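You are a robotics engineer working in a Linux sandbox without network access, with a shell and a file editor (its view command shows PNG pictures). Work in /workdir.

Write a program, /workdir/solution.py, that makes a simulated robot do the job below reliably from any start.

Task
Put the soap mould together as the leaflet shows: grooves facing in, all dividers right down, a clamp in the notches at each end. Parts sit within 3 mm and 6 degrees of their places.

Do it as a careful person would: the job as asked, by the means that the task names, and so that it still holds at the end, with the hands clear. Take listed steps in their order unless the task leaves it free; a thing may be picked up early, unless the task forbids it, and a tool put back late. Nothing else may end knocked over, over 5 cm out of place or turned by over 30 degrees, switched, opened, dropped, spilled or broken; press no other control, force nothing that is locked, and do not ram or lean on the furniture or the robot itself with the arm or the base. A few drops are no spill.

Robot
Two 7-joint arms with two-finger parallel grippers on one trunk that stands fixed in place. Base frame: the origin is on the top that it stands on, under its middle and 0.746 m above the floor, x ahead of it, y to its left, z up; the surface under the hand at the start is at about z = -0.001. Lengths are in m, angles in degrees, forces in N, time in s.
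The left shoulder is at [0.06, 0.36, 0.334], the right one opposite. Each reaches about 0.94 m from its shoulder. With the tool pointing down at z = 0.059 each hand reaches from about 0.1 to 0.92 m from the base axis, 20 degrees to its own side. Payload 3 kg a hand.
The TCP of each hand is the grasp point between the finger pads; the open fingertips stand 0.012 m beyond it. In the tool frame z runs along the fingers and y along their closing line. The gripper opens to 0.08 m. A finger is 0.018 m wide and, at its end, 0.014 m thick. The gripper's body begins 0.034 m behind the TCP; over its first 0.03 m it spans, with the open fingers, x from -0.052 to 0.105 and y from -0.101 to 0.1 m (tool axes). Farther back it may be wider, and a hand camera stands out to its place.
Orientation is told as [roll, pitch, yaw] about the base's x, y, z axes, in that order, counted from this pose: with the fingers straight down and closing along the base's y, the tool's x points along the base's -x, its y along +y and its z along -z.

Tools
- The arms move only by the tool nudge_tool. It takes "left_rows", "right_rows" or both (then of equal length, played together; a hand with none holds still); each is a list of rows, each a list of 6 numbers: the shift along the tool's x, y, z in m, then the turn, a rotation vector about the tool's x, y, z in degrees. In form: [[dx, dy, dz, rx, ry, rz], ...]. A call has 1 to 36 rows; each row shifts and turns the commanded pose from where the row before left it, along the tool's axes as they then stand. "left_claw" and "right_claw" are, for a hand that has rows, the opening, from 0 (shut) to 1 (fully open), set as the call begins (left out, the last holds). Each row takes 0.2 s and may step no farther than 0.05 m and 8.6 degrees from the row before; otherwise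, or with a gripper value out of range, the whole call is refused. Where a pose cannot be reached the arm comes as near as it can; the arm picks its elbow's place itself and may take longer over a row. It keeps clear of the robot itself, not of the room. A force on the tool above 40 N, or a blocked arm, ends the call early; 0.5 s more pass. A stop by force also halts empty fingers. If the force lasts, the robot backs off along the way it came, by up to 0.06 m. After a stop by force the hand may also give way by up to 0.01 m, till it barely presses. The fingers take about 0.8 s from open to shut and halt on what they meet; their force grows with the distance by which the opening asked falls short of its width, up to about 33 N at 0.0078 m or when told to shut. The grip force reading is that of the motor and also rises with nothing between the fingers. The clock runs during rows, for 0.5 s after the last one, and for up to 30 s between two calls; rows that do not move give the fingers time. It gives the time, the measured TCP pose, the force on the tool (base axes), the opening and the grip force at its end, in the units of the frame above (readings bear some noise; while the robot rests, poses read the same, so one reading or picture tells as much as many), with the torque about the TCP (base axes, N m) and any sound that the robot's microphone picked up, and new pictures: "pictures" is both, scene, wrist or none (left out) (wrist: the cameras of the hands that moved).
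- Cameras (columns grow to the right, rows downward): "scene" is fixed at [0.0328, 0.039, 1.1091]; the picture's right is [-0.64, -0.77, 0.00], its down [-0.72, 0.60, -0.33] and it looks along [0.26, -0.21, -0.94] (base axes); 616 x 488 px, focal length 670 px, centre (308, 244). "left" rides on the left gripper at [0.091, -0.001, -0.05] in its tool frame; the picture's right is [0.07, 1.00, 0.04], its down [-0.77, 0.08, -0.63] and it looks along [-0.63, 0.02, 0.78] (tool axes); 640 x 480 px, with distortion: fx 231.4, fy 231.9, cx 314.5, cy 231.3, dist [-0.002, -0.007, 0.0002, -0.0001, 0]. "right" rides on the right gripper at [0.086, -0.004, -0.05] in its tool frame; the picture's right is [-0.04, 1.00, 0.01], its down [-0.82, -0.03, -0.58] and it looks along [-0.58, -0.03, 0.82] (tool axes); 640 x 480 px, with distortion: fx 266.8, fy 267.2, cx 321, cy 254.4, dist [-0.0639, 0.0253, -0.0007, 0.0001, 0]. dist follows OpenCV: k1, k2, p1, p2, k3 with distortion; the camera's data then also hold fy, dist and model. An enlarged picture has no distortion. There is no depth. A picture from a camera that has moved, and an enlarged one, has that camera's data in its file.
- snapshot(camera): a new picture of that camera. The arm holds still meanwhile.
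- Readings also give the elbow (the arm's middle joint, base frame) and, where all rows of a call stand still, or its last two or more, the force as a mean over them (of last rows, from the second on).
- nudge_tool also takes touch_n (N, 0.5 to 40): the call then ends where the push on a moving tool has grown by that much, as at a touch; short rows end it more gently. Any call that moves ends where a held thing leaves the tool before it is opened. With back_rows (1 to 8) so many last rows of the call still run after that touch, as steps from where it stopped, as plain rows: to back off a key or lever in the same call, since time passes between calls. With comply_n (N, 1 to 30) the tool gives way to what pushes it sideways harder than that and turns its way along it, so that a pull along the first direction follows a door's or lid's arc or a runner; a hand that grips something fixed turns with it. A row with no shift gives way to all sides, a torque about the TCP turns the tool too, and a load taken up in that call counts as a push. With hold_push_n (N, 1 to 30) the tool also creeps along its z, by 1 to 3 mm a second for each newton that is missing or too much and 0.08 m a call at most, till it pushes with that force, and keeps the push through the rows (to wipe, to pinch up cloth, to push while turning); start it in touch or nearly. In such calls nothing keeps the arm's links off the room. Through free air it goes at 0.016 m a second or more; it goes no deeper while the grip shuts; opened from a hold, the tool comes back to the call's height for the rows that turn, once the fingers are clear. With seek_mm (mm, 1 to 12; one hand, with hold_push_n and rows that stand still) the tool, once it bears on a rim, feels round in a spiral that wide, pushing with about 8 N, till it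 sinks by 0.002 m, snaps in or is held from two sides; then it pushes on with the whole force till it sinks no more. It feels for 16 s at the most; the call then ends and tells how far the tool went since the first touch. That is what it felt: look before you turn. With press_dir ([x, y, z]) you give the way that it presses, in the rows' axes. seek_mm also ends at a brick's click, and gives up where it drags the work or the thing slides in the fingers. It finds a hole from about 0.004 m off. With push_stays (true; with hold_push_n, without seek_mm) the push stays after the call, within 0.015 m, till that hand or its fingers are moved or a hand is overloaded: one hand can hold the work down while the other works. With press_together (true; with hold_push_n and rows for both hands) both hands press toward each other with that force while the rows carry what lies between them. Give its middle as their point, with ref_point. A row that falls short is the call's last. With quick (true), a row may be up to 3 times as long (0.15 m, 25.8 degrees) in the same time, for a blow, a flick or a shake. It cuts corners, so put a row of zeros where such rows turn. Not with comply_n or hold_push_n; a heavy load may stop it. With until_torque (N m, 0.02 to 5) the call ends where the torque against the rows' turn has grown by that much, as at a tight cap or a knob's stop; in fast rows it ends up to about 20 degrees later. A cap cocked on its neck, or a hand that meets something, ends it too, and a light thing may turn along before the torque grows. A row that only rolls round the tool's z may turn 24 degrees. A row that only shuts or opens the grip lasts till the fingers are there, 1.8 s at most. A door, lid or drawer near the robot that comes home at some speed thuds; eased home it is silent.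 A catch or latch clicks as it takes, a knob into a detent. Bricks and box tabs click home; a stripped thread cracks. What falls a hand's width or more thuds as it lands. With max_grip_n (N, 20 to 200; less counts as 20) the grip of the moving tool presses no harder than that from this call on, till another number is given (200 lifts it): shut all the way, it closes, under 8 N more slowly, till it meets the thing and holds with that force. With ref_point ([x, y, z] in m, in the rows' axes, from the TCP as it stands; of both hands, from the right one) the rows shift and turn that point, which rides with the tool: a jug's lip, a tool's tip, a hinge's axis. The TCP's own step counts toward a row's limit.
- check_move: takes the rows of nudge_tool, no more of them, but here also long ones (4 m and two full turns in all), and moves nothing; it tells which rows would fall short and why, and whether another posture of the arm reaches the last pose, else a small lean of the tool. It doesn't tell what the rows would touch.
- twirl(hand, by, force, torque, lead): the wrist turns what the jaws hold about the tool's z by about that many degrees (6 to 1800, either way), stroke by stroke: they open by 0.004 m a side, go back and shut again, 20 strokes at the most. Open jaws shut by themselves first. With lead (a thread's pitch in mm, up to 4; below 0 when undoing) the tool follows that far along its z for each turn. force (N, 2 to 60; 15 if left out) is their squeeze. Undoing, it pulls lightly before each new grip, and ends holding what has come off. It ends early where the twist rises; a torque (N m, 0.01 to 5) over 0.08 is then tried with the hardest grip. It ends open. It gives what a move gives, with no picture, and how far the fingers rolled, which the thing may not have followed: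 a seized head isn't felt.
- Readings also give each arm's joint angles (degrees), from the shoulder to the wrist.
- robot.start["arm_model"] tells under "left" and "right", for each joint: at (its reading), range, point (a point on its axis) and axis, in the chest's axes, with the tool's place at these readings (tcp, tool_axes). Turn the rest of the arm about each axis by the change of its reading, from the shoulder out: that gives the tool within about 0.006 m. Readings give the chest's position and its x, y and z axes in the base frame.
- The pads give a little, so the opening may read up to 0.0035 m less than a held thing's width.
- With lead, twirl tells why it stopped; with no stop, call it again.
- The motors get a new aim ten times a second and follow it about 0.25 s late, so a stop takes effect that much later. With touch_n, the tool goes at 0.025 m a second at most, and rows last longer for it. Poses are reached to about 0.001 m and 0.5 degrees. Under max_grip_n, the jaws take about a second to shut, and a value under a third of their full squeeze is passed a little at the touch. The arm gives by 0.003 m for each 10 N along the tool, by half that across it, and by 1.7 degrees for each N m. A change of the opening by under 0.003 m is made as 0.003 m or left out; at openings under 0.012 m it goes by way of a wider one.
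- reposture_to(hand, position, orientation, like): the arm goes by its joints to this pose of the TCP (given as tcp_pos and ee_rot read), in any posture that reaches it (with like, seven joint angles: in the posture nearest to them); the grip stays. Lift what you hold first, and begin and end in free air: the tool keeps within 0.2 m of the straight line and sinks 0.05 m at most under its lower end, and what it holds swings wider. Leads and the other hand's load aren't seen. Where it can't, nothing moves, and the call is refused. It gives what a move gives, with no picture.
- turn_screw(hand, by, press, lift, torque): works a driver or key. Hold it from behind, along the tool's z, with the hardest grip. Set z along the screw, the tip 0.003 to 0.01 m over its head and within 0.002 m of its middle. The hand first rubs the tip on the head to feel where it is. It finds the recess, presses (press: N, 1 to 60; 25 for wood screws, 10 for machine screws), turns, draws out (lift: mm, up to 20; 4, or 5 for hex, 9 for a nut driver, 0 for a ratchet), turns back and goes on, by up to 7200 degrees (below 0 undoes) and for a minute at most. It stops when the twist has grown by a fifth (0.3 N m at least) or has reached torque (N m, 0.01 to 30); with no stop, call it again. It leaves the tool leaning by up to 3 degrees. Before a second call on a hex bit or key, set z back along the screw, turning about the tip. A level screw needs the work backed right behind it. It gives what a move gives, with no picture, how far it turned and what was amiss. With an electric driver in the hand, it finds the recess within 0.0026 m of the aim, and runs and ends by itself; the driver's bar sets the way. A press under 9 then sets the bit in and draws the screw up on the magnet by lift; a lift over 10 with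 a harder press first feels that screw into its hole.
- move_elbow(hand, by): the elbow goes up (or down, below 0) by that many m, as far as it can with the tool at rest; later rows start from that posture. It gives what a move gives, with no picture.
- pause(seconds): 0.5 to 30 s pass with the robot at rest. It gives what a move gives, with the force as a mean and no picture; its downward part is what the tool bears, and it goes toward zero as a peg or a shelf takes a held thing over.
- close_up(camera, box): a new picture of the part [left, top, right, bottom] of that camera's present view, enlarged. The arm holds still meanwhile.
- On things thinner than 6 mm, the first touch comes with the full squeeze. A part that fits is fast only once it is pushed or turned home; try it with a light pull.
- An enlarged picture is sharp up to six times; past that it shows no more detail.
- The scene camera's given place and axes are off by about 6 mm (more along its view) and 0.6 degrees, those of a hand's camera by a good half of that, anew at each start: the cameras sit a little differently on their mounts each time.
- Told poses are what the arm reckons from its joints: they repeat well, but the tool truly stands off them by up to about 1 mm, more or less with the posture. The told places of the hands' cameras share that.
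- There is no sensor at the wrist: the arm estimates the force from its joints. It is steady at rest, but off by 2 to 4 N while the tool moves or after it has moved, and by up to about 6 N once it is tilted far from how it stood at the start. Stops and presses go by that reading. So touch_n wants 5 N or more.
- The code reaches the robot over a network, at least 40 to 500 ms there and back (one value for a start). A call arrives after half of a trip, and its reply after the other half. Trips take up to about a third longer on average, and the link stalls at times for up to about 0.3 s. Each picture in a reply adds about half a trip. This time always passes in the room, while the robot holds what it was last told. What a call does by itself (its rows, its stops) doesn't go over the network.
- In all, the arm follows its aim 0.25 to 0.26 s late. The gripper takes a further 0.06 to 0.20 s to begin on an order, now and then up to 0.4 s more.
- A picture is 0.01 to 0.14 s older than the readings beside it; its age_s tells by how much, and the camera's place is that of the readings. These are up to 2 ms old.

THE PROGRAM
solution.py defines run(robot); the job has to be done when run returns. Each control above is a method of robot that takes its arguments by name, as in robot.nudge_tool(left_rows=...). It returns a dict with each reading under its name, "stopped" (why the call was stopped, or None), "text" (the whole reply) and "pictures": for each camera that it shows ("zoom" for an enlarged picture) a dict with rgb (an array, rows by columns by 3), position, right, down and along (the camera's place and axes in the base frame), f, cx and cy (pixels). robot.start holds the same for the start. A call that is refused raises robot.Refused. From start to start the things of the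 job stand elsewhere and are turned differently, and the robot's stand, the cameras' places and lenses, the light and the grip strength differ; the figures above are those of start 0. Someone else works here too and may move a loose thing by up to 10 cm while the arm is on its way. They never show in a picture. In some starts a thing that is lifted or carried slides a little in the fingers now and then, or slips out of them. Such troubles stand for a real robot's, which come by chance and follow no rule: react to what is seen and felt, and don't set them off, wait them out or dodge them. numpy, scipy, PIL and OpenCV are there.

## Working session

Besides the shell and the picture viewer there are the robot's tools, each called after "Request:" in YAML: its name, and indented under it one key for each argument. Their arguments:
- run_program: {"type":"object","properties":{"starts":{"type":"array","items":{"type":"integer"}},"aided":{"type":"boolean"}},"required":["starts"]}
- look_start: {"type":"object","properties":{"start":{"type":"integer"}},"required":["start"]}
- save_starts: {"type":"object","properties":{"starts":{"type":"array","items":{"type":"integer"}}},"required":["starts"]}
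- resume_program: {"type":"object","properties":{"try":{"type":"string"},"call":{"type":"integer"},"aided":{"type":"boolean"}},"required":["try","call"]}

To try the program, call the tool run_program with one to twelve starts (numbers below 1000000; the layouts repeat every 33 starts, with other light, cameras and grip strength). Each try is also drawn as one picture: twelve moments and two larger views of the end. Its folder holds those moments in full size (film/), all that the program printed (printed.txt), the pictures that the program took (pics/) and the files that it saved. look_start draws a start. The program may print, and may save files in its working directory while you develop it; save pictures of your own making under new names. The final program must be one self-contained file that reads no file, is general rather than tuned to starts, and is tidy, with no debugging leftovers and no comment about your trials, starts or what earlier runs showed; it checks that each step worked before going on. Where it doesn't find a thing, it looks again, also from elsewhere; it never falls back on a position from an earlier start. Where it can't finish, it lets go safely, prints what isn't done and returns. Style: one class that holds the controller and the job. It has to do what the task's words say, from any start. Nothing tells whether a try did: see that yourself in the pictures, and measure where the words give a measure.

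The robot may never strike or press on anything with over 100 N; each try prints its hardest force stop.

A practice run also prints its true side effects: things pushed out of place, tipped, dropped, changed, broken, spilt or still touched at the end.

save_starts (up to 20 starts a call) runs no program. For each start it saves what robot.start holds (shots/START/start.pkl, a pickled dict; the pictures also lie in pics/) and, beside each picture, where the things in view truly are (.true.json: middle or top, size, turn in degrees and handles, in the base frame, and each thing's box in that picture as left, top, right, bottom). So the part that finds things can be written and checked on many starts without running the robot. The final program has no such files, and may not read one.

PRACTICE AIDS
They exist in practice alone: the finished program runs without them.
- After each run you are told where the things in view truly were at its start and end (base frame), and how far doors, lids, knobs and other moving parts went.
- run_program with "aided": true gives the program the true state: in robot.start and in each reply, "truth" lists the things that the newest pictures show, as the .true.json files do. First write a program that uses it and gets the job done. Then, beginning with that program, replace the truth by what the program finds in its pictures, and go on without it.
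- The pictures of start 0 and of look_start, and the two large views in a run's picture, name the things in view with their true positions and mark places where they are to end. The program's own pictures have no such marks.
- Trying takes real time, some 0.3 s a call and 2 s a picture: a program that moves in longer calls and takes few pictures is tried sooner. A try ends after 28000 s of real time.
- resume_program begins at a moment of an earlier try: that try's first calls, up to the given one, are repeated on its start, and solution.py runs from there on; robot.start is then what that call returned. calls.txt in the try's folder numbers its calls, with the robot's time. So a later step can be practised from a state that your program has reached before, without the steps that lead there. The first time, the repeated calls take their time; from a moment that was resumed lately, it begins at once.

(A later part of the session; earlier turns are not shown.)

```bash
cd /workdir && cat src/f_take.py src/g_put.py
```

```text
    # ---------------------------------------------------------------- taking parts

    def grips(self, kind, side=0, bite=0.019, lean=0, anywhere=False):
        """Ways to pinch a part so deep from above, or from a side so many degrees round its length.

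        With a lean, the open fingers first tip the part up on its foot by that angle, from start to tool.
        """
        legs = CLAMP_LEG * MM * self.scale if kind == "clamp" else 0
        about = pose(z=legs / 2, roll=side)
        length, width, height = abs(about[:3, :3]) @ (2 * self.shapes[kind].half - (legs, 0, legs))
        bite = min(bite, height - (0.004 if legs else 0))
        foot, neck = about @ pose(z=-height / 2), carry(about, (0, 0, (height - bite) / 2))
        righting, slant = foot @ pose(roll=lean) @ inv(foot), np.radians(abs(lean))
        spots = np.linspace(0, min(0.08, length / 2 - 0.011), 6) if anywhere else np.array(GRIP_X[kind]) * MM * self.scale
        for x, tilt, yaw in grid(np.unique(np.r_[spots, -spots]), (0, -10, 10, -20, 20, -32, 32), (0, 180)):
            beyond = abs(pose(pitch=tilt)[2, :3]) @ (0.007, 0, FINGERTIP)
            tool = about @ pose(x, 0, height / 2 - bite + beyond, pitch=tilt) @ pose(yaw=yaw) @ TOOL_DOWN
            start = frame(neck - carry(righting, neck)) @ righting @ tool @ pose(z=bite / 2 * (np.cos(slant) - 1))
            yield Record(tool=tool, start=start, righting=righting, lean=lean, flat=bite == height, width=width,
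                         least=max(0.001, width - (0.009 if side % 90 else 0.0035)),
                         opening=width + bite * np.sin(slant) + 0.011,
                         cost=abs(x) / 0.025 + abs(tilt) / min(8, bite / MM) + 1.5 * (x * (yaw - 90) < 0))

    def hand_room(self, tool, opening, part):
        """How far the fingers, and the rest of the hand, stay from everything but a part."""
        balls = hand_shape(opening, fine=True)
        room = self.room_around(carry(tool, balls[:, :3]), [part]) - balls[:, 3]
        fingers = balls[:, 3] < 0.002
        return room[..., fingers].min(-1), room[..., ~fingers].min(-1)

    def reach(self, hand, tool, rise):
        """A cost, and the postures at a tool pose and straight above it; None if the arm can't move between them."""
        for low in self.postures(hand, tool, room=(-0.02, 0.02)):
            high = self.posture(hand, pose(z=rise) @ tool, low, room=(0, 0.02))
            if high is not None and abs(high - low).max() < 40:
                tight = max(0, 12 - min(joint_room(low), joint_room(high)))
                close = max(0, 0.07 - self.clearance(hand, [low, high], PARKED)[:, 1].min())
                cost = tight / 2.5 + close / 0.007 + max(0, 75 - low[3]) / 10 + abs(low[4]) / 40 + (low[2] / 70) ** 2
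                return Record(cost=cost, low=low, high=high)
        return None

    def release_height(self, part, tool):
        """How far above its seat a part has to be let go for the hand to stay clear, and the hand's room there."""
        heights = np.r_[0:5:0.5, 5:22:2] * MM
        fingers, rest = self.hand_room(frame(heights[:, None] * (0, 0, 1)) @ tool,
                                       max(0.013, 2 * self.shapes[part.kind].half[1] + 0.008), part)
        for height, room in zip(heights[fingers > 0.0003], rest[fingers > 0.0003]):
            if room > 0.003:
                return height, room
        return 0.05, 0

    def plan_seat(self, hand, part, grip, seats, limit=np.inf):
        """The easiest seat for a part held at a grip, if there is one that costs less than a limit."""
        best = None
        for seat in seats:
            for way in seat.ways:
                tool = where(self.base) @ way @ grip
                height, room = self.release_height(part, tool)
                cost = max(0, 0.02 - room) / 0.003 + height / 0.003 + 3 * seat.failures * self.random.random()
                cost += max(0, height + 0.002 - seat.narrows[-1]) / 0.0005
                if cost < limit and height < seat.narrows[-1] + 0.002:
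                    bring = self.reach(hand, pose(z=height) @ tool, seat.narrows[0] + 0.05)
                    if bring and cost + bring.cost < limit:
                        limit = cost + bring.cost
                        best = Record(cost=limit, seat=seat, way=way, postures=[bring.low, bring.high])
        return best

    @staticmethod
    def grip_styles(part, direct):
        """Costs, sides, bites and leans to try; a part that lies aslant may be tipped up or taken by its corners."""
        level = -np.degrees(np.arctan2(*where(part)[2, 1:3]))
        for side in [0] if direct else [0, 90, 180, 270]:
            lean = (level - side + 180) % 360 - 180
            on_edge = side % 180 == 0 and part.kind != "clamp"
            yield 0, side, 0.019, 0
            if on_edge:
                yield 3, side, 0.012, 0
            if on_edge and 8 < abs(lean) < 66:
                yield 2 + abs(lean) / 8, side, 0.019, lean
            if not on_edge and not direct and 3 < abs(lean) < 42:
                yield (lean / 12) ** 2, level, 0.04, 0

    def free_grips(self, part, direct):
        """The grips that point downward and have room, their costs raised where it is tight."""
        body, board = hand_shape(0)[:-4], self.table + BOARD_THICKNESS
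        ground = min(self.corners(part)[:, 2].min(), board)
        for cost, *style in self.grip_styles(part, direct):
            for grip in self.grips(part.kind, *style, not direct):
                tool = where(part) @ grip.start
                own = box_distance(carry(grip.tool, body[:, :3]), np.eye(4), self.shapes[part.kind].half) - body[:, 3]
                if tool[2, 2] > -0.55 or own.min() < 0.003:
                    continue
                fingers, rest = self.hand_room(tool, grip.opening, part)
                over_pegs = (carry(tool, body[:, :3])[:, 2] - body[:, 3]).min() - board - PEG_HEIGHT
                tips = carry(tool, hand_shape(grip.opening, fine=True)[:, :3])
                grip.cost += (cost + max(0, 0.004 - fingers) / 0.0007 + max(0, 0.015 - rest, -over_pegs) / 0.003
                              + 5 * sum(box_distance(tips, *snag).min() < 0.002 for snag in self.snags)
                              + part.failures * (1 + 3 * self.random.random()))
                if fingers < 0.002:
                    grip.opening -= min(0.0085, 0.0055 - fingers)
                    fingers, rest = self.hand_room(tool, grip.opening, part)
                if fingers > -0.0025 and rest > 0.002 and tips[:, 2].min() > ground - 0.001:
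                    yield grip

    def plan_pass(self, giver, part, hold, width, seats, limit=np.inf):
        """The easiest grip for the other hand to take a held part over and seat it, if under a limit."""
        theirs, options, best = hand_shape(width + 0.008), [], None
        for grip in self.grips(part.kind):
            own = hand_shape(grip.opening)
            apart = (norm(carry(inv(hold) @ grip.tool, own[:, :3])[:, None] - theirs[:, :3], axis=2)
                     - own[:, 3:] - theirs[:, 3]).min()
            if apart > 0.008:
                cost = PASS_COST + grip.cost + max(0, 0.045 - apart) / 0.003 + part.failures * self.random.random()
                options.append((cost, grip))
        for cost, grip in sorted(options, key=lambda option: option[0])[:20]:
            bring = cost < limit and self.plan_seat(OTHER[giver], part, grip.tool, seats, limit - cost)
            if bring:
                limit = cost + bring.cost
                best = Record(cost=limit, grip=grip)
        return best

    def plan_fetch(self, parts, seats):
        """The easiest choice of part, hand and grip: to go straight to a seat, or by way of the other hand."""
        best = None
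        for direct in (True, False):
            options = [(part, grip, hand) for part in parts for grip in self.free_grips(part, direct) for hand in HANDS]
            for part, grip, hand in sorted(options, key=lambda option: option[1].cost):
                limit = best.cost - grip.cost - (0 if direct else 2) if best else np.inf
                least = 0 if direct else PASS_COST
                fetch = limit > least and self.reach(hand, where(part) @ grip.start, 0.1)
                if fetch and limit - fetch.cost > least:
                    bring = (self.plan_seat(hand, part, grip.tool, seats, limit - fetch.cost) if direct
                             else self.plan_pass(hand, part, grip.tool, grip.width, seats, limit - fetch.cost))
                    if bring:
                        best = Record(cost=grip.cost + fetch.cost + bring.cost, part=part, grip=grip, hand=hand,
                                      over=fetch.high)
            if best and best.cost < 2 * PASS_COST:
                break
        return best

    def sight(self, hand, part):
        """Looks at a part once more from a little way off."""
        passed, before = part is self.held[OTHER[hand]], where(part)
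        part.slack = slack(3, (6, 3, 3)) if passed else slack((1.5, 1.5, 0.7), (2, 0.7, 0.7))
        pictures = [self.shoot(each, [self.box_around(each, self.corners(part), 0.01)])[0]
                    for each in (HANDS if passed else [hand])]
        self.fit(pictures, [part])
        if passed and part.quality < 0.55:
            self.regain(part)
        dbg('grasp', dsave(self, 'pick', pictures), hand, part.kind, round(part.quality, 2), part.seen, dfmt(inv(before) @ where(part)))  #DBG
        distance, angle = gap(before, where(part))
        if part.quality < 0.45 or distance > 0.015 or angle > 12:
            raise RuntimeError(f"the {part.kind} is not where it was")

    def grasp(self, hand, part, grip):
        """Closes the fingers on a part that lies free or is in the other hand."""
        self.sight(hand, part)
        to_told = self.tool[hand].told @ inv(self.tool[hand].local)
        tool = to_told @ where(part) @ grip.start
        if not any(self.glide(hand, tool @ pose(z=-0.028), opening=grip.opening, rest=3) for _ in range(2)):
            raise RuntimeError(f"the {hand} hand doesn't get to the {part.kind}")
        self.glide(hand, tool @ pose(z=0.003 * grip.flat), step=0.005 - 0.003 * grip.flat, touch_n=7)
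        dbg('  grip', dfmt(grip.tool @ TOOL_DOWN), round(grip.lean), 'short', dfmt(inv(tool) @ self.told(hand)))  #DBG
        if gap(self.told(hand), tool)[0] < 0.004:
            if grip.lean:
                part.local = part.local @ grip.righting
                self.glide(hand, to_told @ where(part) @ grip.tool, step=0.004, touch_n=10)
            self.glide(hand, rest=1, opening=0)
        else:
            self.snags += [(self.told(hand) @ pose(0, side * (grip.opening / 2 + 0.007), FINGERTIP + 0.004), 0.004)
                           for side in (-1, 1)]
        dbg('  width', self.opening(hand), round(grip.width, 4), self.reading[hand + '_grasp_force'], self.reading[hand + '_ft_force'])  #DBG
        if not grip.least < self.opening(hand) < grip.width + 0.002:
            self.glide(hand, rest=1, opening=grip.opening)
            self.glide(hand, self.told(hand) @ pose(z=-0.06))
            raise RuntimeError(f"the fingers missed the {part.kind}")
        shift = inv(grip.tool) @ inv(where(part)) @ where(self.tool[hand])
        shift = pose(shift[0, 3], 0, shift[2, 3], pitch=np.degrees(untwist(shift)[4]))
        if part is self.held[OTHER[hand]]:
            self.let_go(OTHER[hand])
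        part.local, part.parent, part.width = inv(grip.tool @ shift), self.tool[hand], self.opening(hand)
        self.held[hand], part.seat, part.trials = part, None, 0

    def let_go(self, hand, parent=None):
        """Opens the fingers a little, backs away from the part and opens them fully."""
        part, self.held[hand] = self.held[hand], None
        hang(part, parent)
        self.glide(hand, rest=2, opening=max(0.013, part.width + 0.008))
        self.glide(hand, self.told(hand) @ pose(z=-0.03), step=0.01)
        self.glide(hand, self.told(hand) @ pose(z=-0.05))
        self.glide(hand, rest=1, opening=FULL_OPENING)

    def draw_out(self, hand):
        """Raises the gripped part a little; tells whether it had to be worked loose.

        A part that is jammed askew between pegs is levered up on one end and turned back in line with its rack.
        """
        part, at_rest = self.held[hand], self.force(hand)[2]
        home, half = where(part), self.shapes[part.kind].half

        def comes(*places):
            self.steer(hand, *places, step=0.004, rest=2)
            dbg('  pull', at_rest, self.force(hand))  #DBG
            return self.force(hand)[2] > min(-6.5, at_rest - 8)

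        if comes(pose(z=0.013) @ home):
            return False
        first, askew = np.sign(self.force(hand) @ home[:3, 0] + 1e-6), skew(heading(home) - self.rack_heading)
        for end, angle in ((first, 11), (-first, 11), (first, 17), (-first, 17)) * (not self.on_base(part)):
            corner, pegs = frame(half * (end, 0, -1)), frame(half * (PEG_X * end, 0, 0))
            levered = [home @ corner @ pose(pitch=end * angle * share) @ inv(corner) for share in (0.5, 1, 1, 1)]
            turned = levered[-1] @ pegs @ pose(yaw=-np.clip(0.8 * askew, -8, 8)) @ inv(pegs)
            if comes(*levered, turned) and comes(pose(z=0.012) @ turned):
                return True
            comes(levered[-1], home)
        comes(home)
        self.let_go(hand)
        raise RuntimeError(f"the {part.kind} is stuck")

    def fetch(self, parts, seats):
        plan = self.plan_fetch(parts, seats)
        if not plan:
            self.leads = [where(self.random.choice(parts))[:3, 3]]
            raise RuntimeError(f"no hand can take a {seats[0].kind}")
        hand, part = plan.hand, plan.part
        dbg('FETCH', part.kind, hand, round(plan.cost, 1), 'clock', self.reading['clock'], dtime())  #DBG
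        self.at_work, part.home = [part], where(part)
        self.leads = [part.home[:3, 3]]
        self.travel(hand, plan.over)
        self.grasp(hand, part, plan.grip)
        was_jammed = self.draw_out(hand)
        self.glide(hand, *[pose(z=height) @ self.told(hand) for height in (0.007, 0.014, 0.087)])
        if was_jammed:
            for thing in self.things:
                if thing.kind in COUNT and not thing.parent:
                    hang(thing, self.base)
            self.review(self.corners(self.base))

    def meeting(self, giver, grip):
        """Postures of both arms from which the free hand can advance to a grip on the other's part."""
        taker, hold = OTHER[giver], inv(self.held[giver].local)
        across = unit(grip[:3, 2] - hold[:3, 2]) * SIDE[giver]
        best = None
        for _ in range(250):
            up = -grip[:3, 2] - hold[:3, 2] + 0.4 * self.random.normal(size=3)
            ahead = unit(np.cross(across, up))
            place = (pose(*(0.34, 0, 0.3, 0, -15, 0) + self.random.normal(size=6) * (0.05, 0.04, 0.05, 20, 25, 30))
                     @ frame(np.zeros(3), np.array([ahead, across, np.cross(ahead, across)])))
            offer = self.posture(giver, place @ hold, room=(0.04, 0.05))
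            ready = None if offer is None else self.posture(taker, place @ grip @ pose(z=-0.09), None, offer, (0.04, 0.02))
            if ready is not None:
                ends = [self.posture(taker, place @ grip, ready), self.posture(giver, place @ hold @ pose(z=-0.08), offer)]
                if all(end is not None for end in ends):
                    cost = abs(np.array(ends) - [ready, offer]).max() - 2 * min(25, joint_room(ends + [ready, offer]).min())
                    if best is None or cost < best[0]:
                        best = cost, offer, ready
        return best and best[1:]

    def hand_over(self, giver, seats, limit):
        """Passes a part to the other hand if that costs less than a limit; tells whether it did."""
        part, taker = self.held[giver], OTHER[giver]
        plan = self.plan_pass(giver, part, inv(part.local), part.width, seats, limit)
        postures = plan and self.meeting(giver, plan.grip.tool)
        if postures:
            dbg('HANDOVER', part.kind, giver, np.round(postures).tolist(), dtime())  #DBG
            self.travel(giver, postures[0])
            self.travel(taker, postures[1], False)
            self.grasp(taker, part, plan.grip)
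        return bool(postures)

    # ---------------------------------------------------------------- putting parts in

    def lay_out_seats(self):
        """The places of the parts on the base, with the heights above them at which the way gets narrow."""
        for kind, foot, narrows, spots in (
                ("long wall", -SLOT_DEPTH, [SLOT_DEPTH], [(0, -SLOT_Y, 0), (0, SLOT_Y, 180)]),
                ("end wall", 0, [RIM], [(-END_X, 0, -90), (END_X, 0, 90)]),
                ("long divider", 0, [RIM], [(0, 0, 0)]),
                ("cross divider", 0, [RIM, SLIT], [(x, 0, 90) for x in (-CROSS_X, 0, CROSS_X)]),
                ("clamp", RIM - NOTCH_DEPTH - CLAMP_LEG, [CLAMP_LEG, NOTCH_DEPTH], [(-CLAMP_X, 0, 90), (CLAMP_X, 0, 90)])):
            height = DESIGN["base"][0][2] / 2 + foot + DESIGN[kind][0][2] / 2
            for x, y, yaw in spots:
                place = pose(*np.array([x, y, height]) * self.scale * MM, yaw=yaw)
                self.seats.append(Record(key=object(), kind=kind, narrows=np.array(narrows) * self.scale * MM, failures=0,
                                         ways=[place] if "wall" in kind else [place, place @ pose(yaw=180)]))

    def seated(self, kind):
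        return [thing for thing in self.things if thing.seat and thing.kind == kind]

    def free_seats(self, kind):
        taken = [thing.seat for thing in self.seated(kind)]
        return [seat for seat in self.seats if seat.kind == kind and seat not in taken]

    def offsets(self, part, goal):
        """Where the two lower corners of a part are from where they should end, in the goal's axes."""
        corners = grid((-1, 1), [0], [-1]) * self.shapes[part.kind].half
        return carry(inv(goal) @ where(part), corners) - corners

    def note_seat(self, part):
        """Notes the seat whose last narrow a free part has passed, if any, and how high its two ends still are."""
        part.seat = None
        for seat in self.free_seats(part.kind):
            for way in seat.ways:
                off = self.offsets(part, where(self.base) @ way)
                if (abs(off[:, :2]).max() < 0.003 and abs(off[:, 2]).max() < seat.narrows[-1] - 0.0008
                        and gap(where(part), where(self.base) @ way)[1] < 6):
                    part.seat, part.way, part.high = seat, way, off[:, 2]
        hang(part, self.base if part.seat else None)

    def aim(self, kind, way, deep):
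        """The part's final pose, going by where the mouths of its grooves and slits really are."""
        ideal = where(self.base) @ way
        if kind == "long wall":
            return ideal

        def mouth(mate, height):
            spot = carry(inv(mate.way), way[:3, 3]) * (1, 0, 0) + (0, 0, height * self.shapes[mate.kind].half[2])
            return carry(inv(ideal) @ where(mate), spot)

        mates = self.seated("end wall" if kind == "long divider" else "long wall")
        first, second = sorted((mouth(mate, 1) for mate in mates), key=lambda spot: spot[0])
        middle = (first + second) / 2
        if deep and kind == "cross divider":
            middle = 0.3 * middle + 0.7 * mouth(self.seated("long divider")[0], 0.5)
        DS.span = ((second - first) * 1e3).round(1).tolist(), (middle * 1e3).round(1).tolist()  #DBG
        return ideal @ pose(*middle[:2], yaw=np.degrees(np.arctan2(*(second - first)[1::-1])))

    def regain(self, part):
        """Finds a held part anew after it has slid or swung in the fingers."""
        tool, reach = where(part.parent), 2 * self.shapes[part.kind].half[0]
        pictures = [self.shoot(hand, [self.box_around(hand, self.corners(part), 0.05)])[0] for hand in HANDS]
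        for picture in pictures:
            self.analyse(picture)
        slips = grid(np.arange(-0.3 * reach, 0.3 * reach, 0.003), [0], np.arange(-0.006, 0.018, 0.002),
                     np.radians(np.arange(-45, 46)))
        places = tool @ frame(0 * slips[:, :3], turn(1, slips[:, 3])) @ frame(slips[:, :3]) @ part.local
        places = np.vstack([places, [where(part) @ pose(roll=roll) for roll in range(-45, 46, 3)]])
        self.choose(pictures, [part], [where(part), *self.rank(part.kind, places, pictures)[:5]])

    def measure(self, part):
        """Fits a part and the mould, in pictures of both the part's ends from both hands."""
        half = self.shapes[part.kind].half
        others = [self.base] + [thing for thing in self.things if thing.seat and thing is not part]
        for thing in others:
            thing.slack = slack((0.5, 0.5, 0.2), (1, 0.15, 0.3))
        self.base.slack = slack((1, 1, 0.3), (0.15, 0.15, 0.4))
        part.slack = slack((3, 0.7, 3), (0.8, 4, 0.5))
        for attempt in range(3):
            before = self.corners(part)
            ends = [carry(where(part), grid([0.8 * sign, sign], [0], (-1, 0.5)) * half) for sign in (-1, 1)]
            pictures = [picture for hand in HANDS
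                        for picture in self.shoot(hand, [self.box_around(hand, end, 0.02) for end in ends])]
            was = part.local  #DBG
            self.fit(pictures, others + [part])
            dbg('   m', dsave(self, 'm', pictures), ' '.join(f'{t.quality * 100:.0f}' for t in others + [part]), 'inhand', dfmt(inv(was) @ part.local), 'miss', dfmt(DS.miss), 'F', [self.reading[h + '_ft_force'] for h in HANDS if self.held[h]], (self.reading['stopped'] or '')[:17])  #DBG
            if sum(thing.seen * (thing.quality - 0.38) for thing in others) < 0:
                raise RuntimeError("the mould is not where it was")
            if part.quality < 0.55 and not attempt and part in self.held.values():
                self.regain(part)
            elif part.quality > 0.45 and abs(self.corners(part) - before).max() < 0.006:
                return
        raise RuntimeError(f"the {part.kind} is not to be made out")

    def steer(self, hand, *places, **options):
        """Moves the hand so that the held part goes through these poses."""
        to_tool = inv(self.held[hand].local) @ inv(self.tool[hand].local) @ self.told(hand)
        return self.glide(hand, *[place @ to_tool for place in places], **options)

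    def entry(self, kind, end, lead, hook):
        """Poses about a narrow that lower one end into it, draw that end against its wall and lower the other."""
        corner = self.shapes[kind].half * (end, 0, -1)
        return [frame(corner + np.array([end * shift, 0, height]) * MM)
                @ pose(pitch=np.degrees(slant * MM / 2 / corner[0])) @ frame(-corner)
                for shift, height, slant in ((-hook, 4, lead), (-hook, 2, lead), (-hook, -2.5, lead),
                                             (0.7 * hook, -2.5, lead), (0.7 * hook, -2.5, 0), (0, -3.5, 0))]

    def watch(self, hand, spots, bearing, beside):
        """Brings a hand's camera to the side of the other hand's work."""
        if not any(self.take_vantage(hand, spots, bearing, 35, far, beside) for far in (0.2, 0.25, 0.3, 0.36)):
            raise RuntimeError(f"the {hand} hand finds no place to watch from")

    def insert(self, hand, plan):
        """Brings the held part over its seat, leads it through each narrow, takes it down and lets it go."""
        part, seat, way = self.held[hand], plan.seat, plan.way
        self.at_work = [part, seat]
        self.travel(hand, plan.postures[1])
        mouth = where(self.base) @ way @ pose(z=seat.narrows[0])
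        spots = carry(mouth, grid((-1, 1), [0], (-1, 0, 1)) * self.shapes[part.kind].half)
        self.watch(OTHER[hand], spots, heading(mouth) + 90, plan.postures)
        self.steer(hand, mouth @ pose(z=0.025), step=0.005, touch_n=7)
        self.measure(part)
        if not self.plan_seat(hand, part, inv(part.local), [seat]):
            raise RuntimeError(f"the {part.kind} has shifted in the fingers")
        for deep, level in enumerate(seat.narrows):
            lead, hook = (2, 0) if deep else ENTRY[part.kind]
            level = max(level, self.release_height(part, where(self.base) @ way @ inv(part.local))[0] + 0.003)
            for attempt in range(8):
                miss = self.random.normal(size=2) * 0.08 * attempt * MM
                path = [pose(*miss, level) @ place for place in self.entry(part.kind, (1, -1)[attempt % 2], lead, hook)]
                self.steer(hand, self.aim(part.kind, way, deep) @ path[0], step=0.003, touch_n=10)
                self.measure(part)
                goal = self.aim(part.kind, way, deep)
                dbg('over', deep, ((self.offsets(part, goal @ path[0])) * 1e3).round(1).tolist(), DS.span)  #DBG
                self.steer(hand, *[goal @ place for place in path[1:] for _ in range(2)], step=0.0015, touch_n=12)
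                self.measure(part)
                off = self.offsets(part, self.aim(part.kind, way, deep))
                dbg('IN  ', deep, attempt, ((off - [0, 0, level]) * 1e3).round(1).tolist(), DS.span)  #DBG
                if off[:, 2].max() < level - 0.0015 and abs(off[:, :2]).max() < 0.002:
                    break
            else:
                raise RuntimeError(f"the {part.kind} doesn't go in")
        for _ in range(4):
            goal = self.aim(part.kind, way, True)
            height = self.release_height(part, goal @ inv(part.local))[0]
            if self.offsets(part, goal)[:, 2].max() < height + 0.0012:
                break
            self.steer(hand, goal @ pose(z=height), step=0.003, touch_n=10, rest=2)
            self.measure(part)
            dbg('DOWN', round(height * 1e3, 1), (self.offsets(part, self.aim(part.kind, way, True)) * 1e3).round(1).tolist())  #DBG
        self.let_go(hand, self.base)
        self.measure(part)
        self.note_seat(part)
        dbg('SEAT', bool(part.seat), (self.offsets(part, where(self.base) @ way) * 1e3).round(1).tolist())  #DBG
        if not part.seat:
            raise RuntimeError(f"the {part.kind} has not stayed in its place")

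    def press(self, part):
        """Pushes a part that stands high in its seat right down with shut fingers."""
        half, options = self.shapes[part.kind].half, []
        spot = where(self.base) @ part.way @ pose(0.45 * half[0] * np.sign(part.high[1] - part.high[0]), 0, half[2])
        for hand, yaw, tilt in itertools.product(HANDS, range(0, 360, 45), (0, -20, 20)):
            tool = spot @ pose(yaw=yaw, pitch=tilt) @ pose(z=FINGERTIP) @ TOOL_DOWN
            reach = self.hand_room(tool, 0, part)[1] > 0.008 and self.reach(hand, tool, 0.08)
            if reach:
                options.append((reach.cost + abs(tilt) / 4, hand, tool, reach))
        if not options:
            raise RuntimeError(f"no hand can press the {part.kind} down")
        _, hand, tool, reach = min(options, key=lambda option: option[0])
        dbg('PRESS', part.kind, hand, part.high.round(4), dtime())  #DBG
        self.travel(hand, reach.high)
        self.glide(hand, pose(z=part.high.max() + 0.008) @ tool, opening=0, rest=3)
        self.glide(hand, pose(z=-0.003) @ tool, step=0.002, touch_n=10 + 5 * part.presses)
        self.glide(hand, pose(z=0.08) @ tool)
        self.glide(hand, rest=1, opening=FULL_OPENING)
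```

```bash
cd /workdir && cat src/h_job.py src/x_dbg.py
```

```text
    # ---------------------------------------------------------------- the job

    def forget(self, part):
        self.leads.append(where(part)[:3, 3])
        self.things.remove(part)

    def update(self, pictures):
        """Checks the known things against new pictures, and searches these for the missing ones."""
        parts = [thing for thing in self.things if thing.kind in COUNT and thing not in self.held.values()]
        for thing in parts + [self.base]:
            thing.slack = slack((1, 1, 1.5), (1.5, 0.7, 0.5))
        self.fit(pictures, [self.base] + parts)
        dbg('update', dsave(self, 'update', pictures), len(pictures), ' '.join(f'{t.kind[:6]}:{t.quality * 100:.0f}/{t.seen:.0f}' for t in [self.base] + parts if t.seen))  #DBG
        if self.base.seen > 60 and self.base.quality < 0.5:
            was, self.base.slack = self.base.local, slack(3, 1)
            guesses = self.guesses("base", self.lines(pictures, 0.002), pictures, True)[:3]
            self.choose(pictures, [self.base] + [part for part in parts if part.seat],
                        [was] + [place @ pose(yaw=180 * (gap(place, was)[1] > 90)) for place in guesses])
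            self.fit(pictures, [self.base] + parts)
        for part in parts:
            if part.seen > 30 and part.quality < 0.42 and not (part.seat and self.base.quality < 0.4):
                self.things.remove(part)
        for upright in (True, False):
            if any(self.missing().values()):
                self.find(pictures, self.missing(), upright)
        for thing in self.things:
            if thing.kind in COUNT and thing not in self.held.values():
                self.note_seat(thing)

    def review(self, points):
        """Looks at a place from several sides."""
        free = [hand for hand in HANDS if not self.held[hand]]
        hand = min(free, key=lambda hand: abs(norm((points.mean(0) - SHOULDER[hand])[:2]) - 0.4))
        pictures = []
        for azimuth, elevation in ((90, 50), (140, 55), (180, 50), (220, 60), (270, 60), (0, 80)):
            if self.take_vantage(hand, points, azimuth * SIDE[hand], elevation, 0.26):
                pictures += self.shoot(hand, [self.box_around(hand, points, 0.02)])
        if pictures:
            self.update(pictures)

    def recover(self):
        """After a mishap: gets the hands clear, and looks how things stand now."""
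        for hand in HANDS:
            self.rise(hand, 0.18)
            if not self.held[hand]:
                self.glide(hand, rest=1, opening=FULL_OPENING)
        if self.leads and not any(self.held.values()):
            self.review(self.leads[-1] * (1, 1, 0) + grid((-0.13, 0.13), (-0.13, 0.13), [0.03]))
        self.leads = []
        self.review(self.corners(self.base))
        if self.base.quality < 0.4:
            self.search()

    def search(self):
        """Looks over the whole table again."""
        pictures = []
        for hand in HANDS:
            if not self.held[hand]:
                pictures += self.sweep(hand, self.random.uniform(-0.04, 0.06))
        self.update(pictures)

    def undone(self):
        """The kinds of part, in the leaflet's order, that aren't all right down in their seats."""
        return [kind for kind in COUNT
                if sum(part.high.max() < HIGH for part in self.seated(kind)) < COUNT[kind]]

    def advance(self, kind):
        """Does the next thing needed for a step of the leaflet."""
        holder = next((hand for hand in HANDS if self.held[hand]), None)
        seats = self.free_seats(kind)
        high = [part for part in self.seated(kind) if part.high.max() >= HIGH]
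        loose = [thing for thing in self.things if thing.kind == kind and not thing.seat]
        if holder and self.held[holder].kind != kind:
            self.put_back(holder)
        elif holder:
            self.deliver(holder, seats)
        elif high and high[0].presses < 3:
            self.press(high[0])
            high[0].presses += 1
            self.review(self.corners(self.base))
        elif high:
            high[0].presses = 0
            self.fetch(high[:1], [high[0].seat])
        elif loose:
            self.fetch([part for part in loose if self.on_base(part)] or loose, seats)
        else:
            self.search()
            if self.missing()[kind] == len(seats):
                raise RuntimeError(f"no {kind} is to be found")

    def deliver(self, hand, seats):
        """Puts the held part in; where that is hard or keeps failing, passes it on, or sets it down to grip it anew."""
        part = self.held[hand]
        part.trials += 1
        plan = part.trials <= 3 and self.plan_seat(hand, part, inv(part.local), seats)
        if part.trials <= 5 and self.hand_over(hand, seats, plan.cost if plan else np.inf):
            return
        if not plan:
            self.put_back(hand)
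            raise RuntimeError(f"the {part.kind} can't be brought to its place as it was held")
        self.insert(hand, plan)

    def on_base(self, part):
        spots = carry(where(part), grid(np.linspace(-1, 1, 9), [0], (-1, 1)) * self.shapes[part.kind].half)
        return (abs(carry(inv(where(self.base)), spots)) < self.shapes["base"].half)[:, :2].all(1).any()

    def put_back(self, hand):
        """Sets the held part down where it was taken from."""
        part = self.held[hand]
        spot = part.home[:3, 3] * (1, 1, 0) + (0, 0, self.table + self.shapes[part.kind].half[2])
        for place in [part.home] + [pose(*spot, yaw=heading(part.home) + yaw) for yaw in (0, 180)]:
            tool = place @ inv(part.local)
            reach = tool[2, 2] < -0.5 and self.reach(hand, tool, 0.1)
            if reach and self.try_travel(hand, reach.high):
                break
        self.glide(hand, pose(z=self.table - self.corners(part)[:, 2].min()) @ self.told(hand), step=0.004, touch_n=7)
        self.leads.append(where(part)[:3, 3])
        self.let_go(hand)

    def assemble(self):
        """Works through the leaflet until a last look shows it all done."""
        while self.undone():
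            while self.undone():
                self.steps += 1
                if self.steps > MOST_STEPS:
                    return
                self.advance(self.undone()[0])
            self.review(self.corners(self.base))

    def work(self):
        for _ in range(MOST_MISHAPS):
            try:
                if self.seats:
                    self.recover()
                else:
                    self.survey()
                    self.lay_out_seats()
                self.assemble()
                break
            except (RuntimeError, self.robot.Refused) as mishap:
                print("Mishap:", mishap)
                dbg('   ', dtime())  #DBG
                for each in self.at_work:
                    each.failures += 1
        for hand in HANDS:
            try:
                if self.held[hand]:
                    self.put_back(hand)
                self.rise(hand, 0.18)
                self.retire(hand)
            except (RuntimeError, self.robot.Refused) as mishap:
                print("Mishap:", mishap)
        for t in self.things: dbg(t.kind, t.seat and dfmt(inv(t.way) @ t.local), end='; ')  #DBG
        print("Not done: " + ", ".join(self.undone()) if self.undone() else "The mould is put together.")


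def run(robot):
    MouldAssembler(robot).work()


import time, pickle, traceback
T0=time.time(); DS=Record(n=0,truth={},calls=0,save=True,miss=np.eye(4),span='')
MOST_MISHAPS=8
import builtins
DS.file=None;DS.recent=[]
def dbg(*a,**k): builtins.print(*a,**k,file=DS.file,flush=True)
print=dbg
def dcheck():
    T={}
    for L in DS.recent[-6:]:
        for t in L: T[t['name'],tuple(np.round(t['centre'],2))]=t
    b=[t for t in T.values() if t['name']=='soap mould base'][-1];m=DS.m
    R=where(m.base)[:3,:3];B=pose(*b['centre'],yaw=b['yaw']);B=min((B,B@pose(yaw=180)),key=lambda X:gap(X,where(m.base))[1])
    B[:3,:3]=R;out=[]
    for s in m.seats:
        W=B@s.ways[0];N={'clamp':'mould clamp'}.get(s.kind,s.kind);c=[t for t in T.values() if t['name']==N]
        if not c: out.append((99,99));continue
        t=min(c,key=lambda t:norm(t['centre']-W[:3,3]));a=t['yaw']+90*(s.kind=='clamp')-np.degrees(np.arctan2(W[1,0],W[0,0]));P=360/len(s.ways)
        out.append((norm(t['centre']-W[:3,3])*1e3,max(t['tilt'],abs((a+P/2)%P-P/2))))
    out=np.array(out);return f"{'OK' if (out<[2.5,4]).all() else 'BAD '+str(out.round().tolist())} {out.max(0).round(1)}"
def dtime(): return f'real {time.time()-T0:.0f} cpu {time.process_time():.0f} call {DS.calls}'
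def dfmt(T):
    v=untwist(T); return '['+' '.join(f'{x:.1f}' for x in v[:3]*1e3)+' | '+' '.join(f'{x:.1f}' for x in np.degrees(v[3:]))+']'
def dtruth(m,t):
    N={'base':'soap mould base','clamp':'mould clamp','leaflet':'mould leaflet'}.get(t.kind,t.kind)
    c=[x for x in DS.truth.values() if x['name']==N]
    if not c: return dfmt(where(t))
    x=min(c,key=lambda x:norm(x['centre']-where(t)[:3,3]))
    P=pose(*x['centre'],yaw=x['yaw']+90*(t.kind=='clamp'),roll=180*(x['tilt']>170))
    if t.kind=='leaflet': P=P@pose(0,-0.02,0.002,roll=-30)
    return 'err'+dfmt(inv(P)@where(t))
def dsave(m,tag,pictures):
    DS.n+=1
    if not DS.save: return DS.n
    P=[Record(**{k:(cv2.imencode('.jpg',v,[cv2.IMWRITE_JPEG_QUALITY,96,cv2.IMWRITE_JPEG_SAMPLING_FACTOR,0x111111])[1] if k=='rgb' else v) for k,v in vars(p).items() if k not in('tint','edginess','segments')}) for p in pictures]
    st={k:v for k,v in vars(m).items() if k not in('robot','shapes','reading','lens')}
    st['reading']={k:v for k,v in m.reading.items() if k!='pictures'}
    st['truth']=DS.recent[-len(P):]
    pickle.dump((st,P),open(f'd{DS.n:03d}_{tag}.pkl','wb'))
    return DS.n
class Spy:
    def __init__(s,r): s.r=r; s.start=r.start; s.Refused=r.Refused; s.note(r.start)
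    def note(s,x):
        if x.get('truth') and x.get('pictures'): DS.recent.append([t for t in x['truth'] if 'centre' in t and 'yaw' in t])
        for t in x.get('truth') or []:
            if 'centre' in t and 'yaw' in t: DS.truth[t['name'],tuple(t['centre'])]=t
    def __getattr__(s,n):
        def f(**k):
            DS.calls+=1
            try: x=getattr(s.r,n)(**k)
            except s.r.Refused as e:
                print('!! REFUSED',n,e)
                if n=='reposture_to':
                    m=DS.m;h=k['hand'];row=untwist(inv(m.told(h))@pose(*k['position'],*k['orientation'])@TOOL_DOWN);row[3:]=np.degrees(row[3:])
                    print('   ',h,m.joints(h).round().tolist(),'->',np.round(k['like']).tolist(),'other',m.joints(OTHER[h]).round().tolist(),np.round(k['position'],3),(m.clearance(h,np.linspace(m.joints(h),k['like'],8))[:,1]*1e3).round())
                raise
            s.note(x)
            tx=x['text']
            if n!='close_up' and (x['stopped'] and 'touch_n' not in k or any(w in tx for w in('out of reach','short','sound','thud','left the'))): print('!!',DS.calls,n,x['stopped'],'|',[l[:200] for l in tx.split('\n') if any(w in l for w in('reach','short','ound','thud','left the'))])
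            return x
        return f
def run(robot):
    DS.file=open('dbg.txt','w')
    DS.m=MouldAssembler(Spy(robot))
    try: DS.m.work()
    except Exception: print('\n'.join(l for l in traceback.format_exc().split('\n') if 'File' in l or 'Error' in l))
    print('END',dtime(),dcheck() if DS.recent else '')
```

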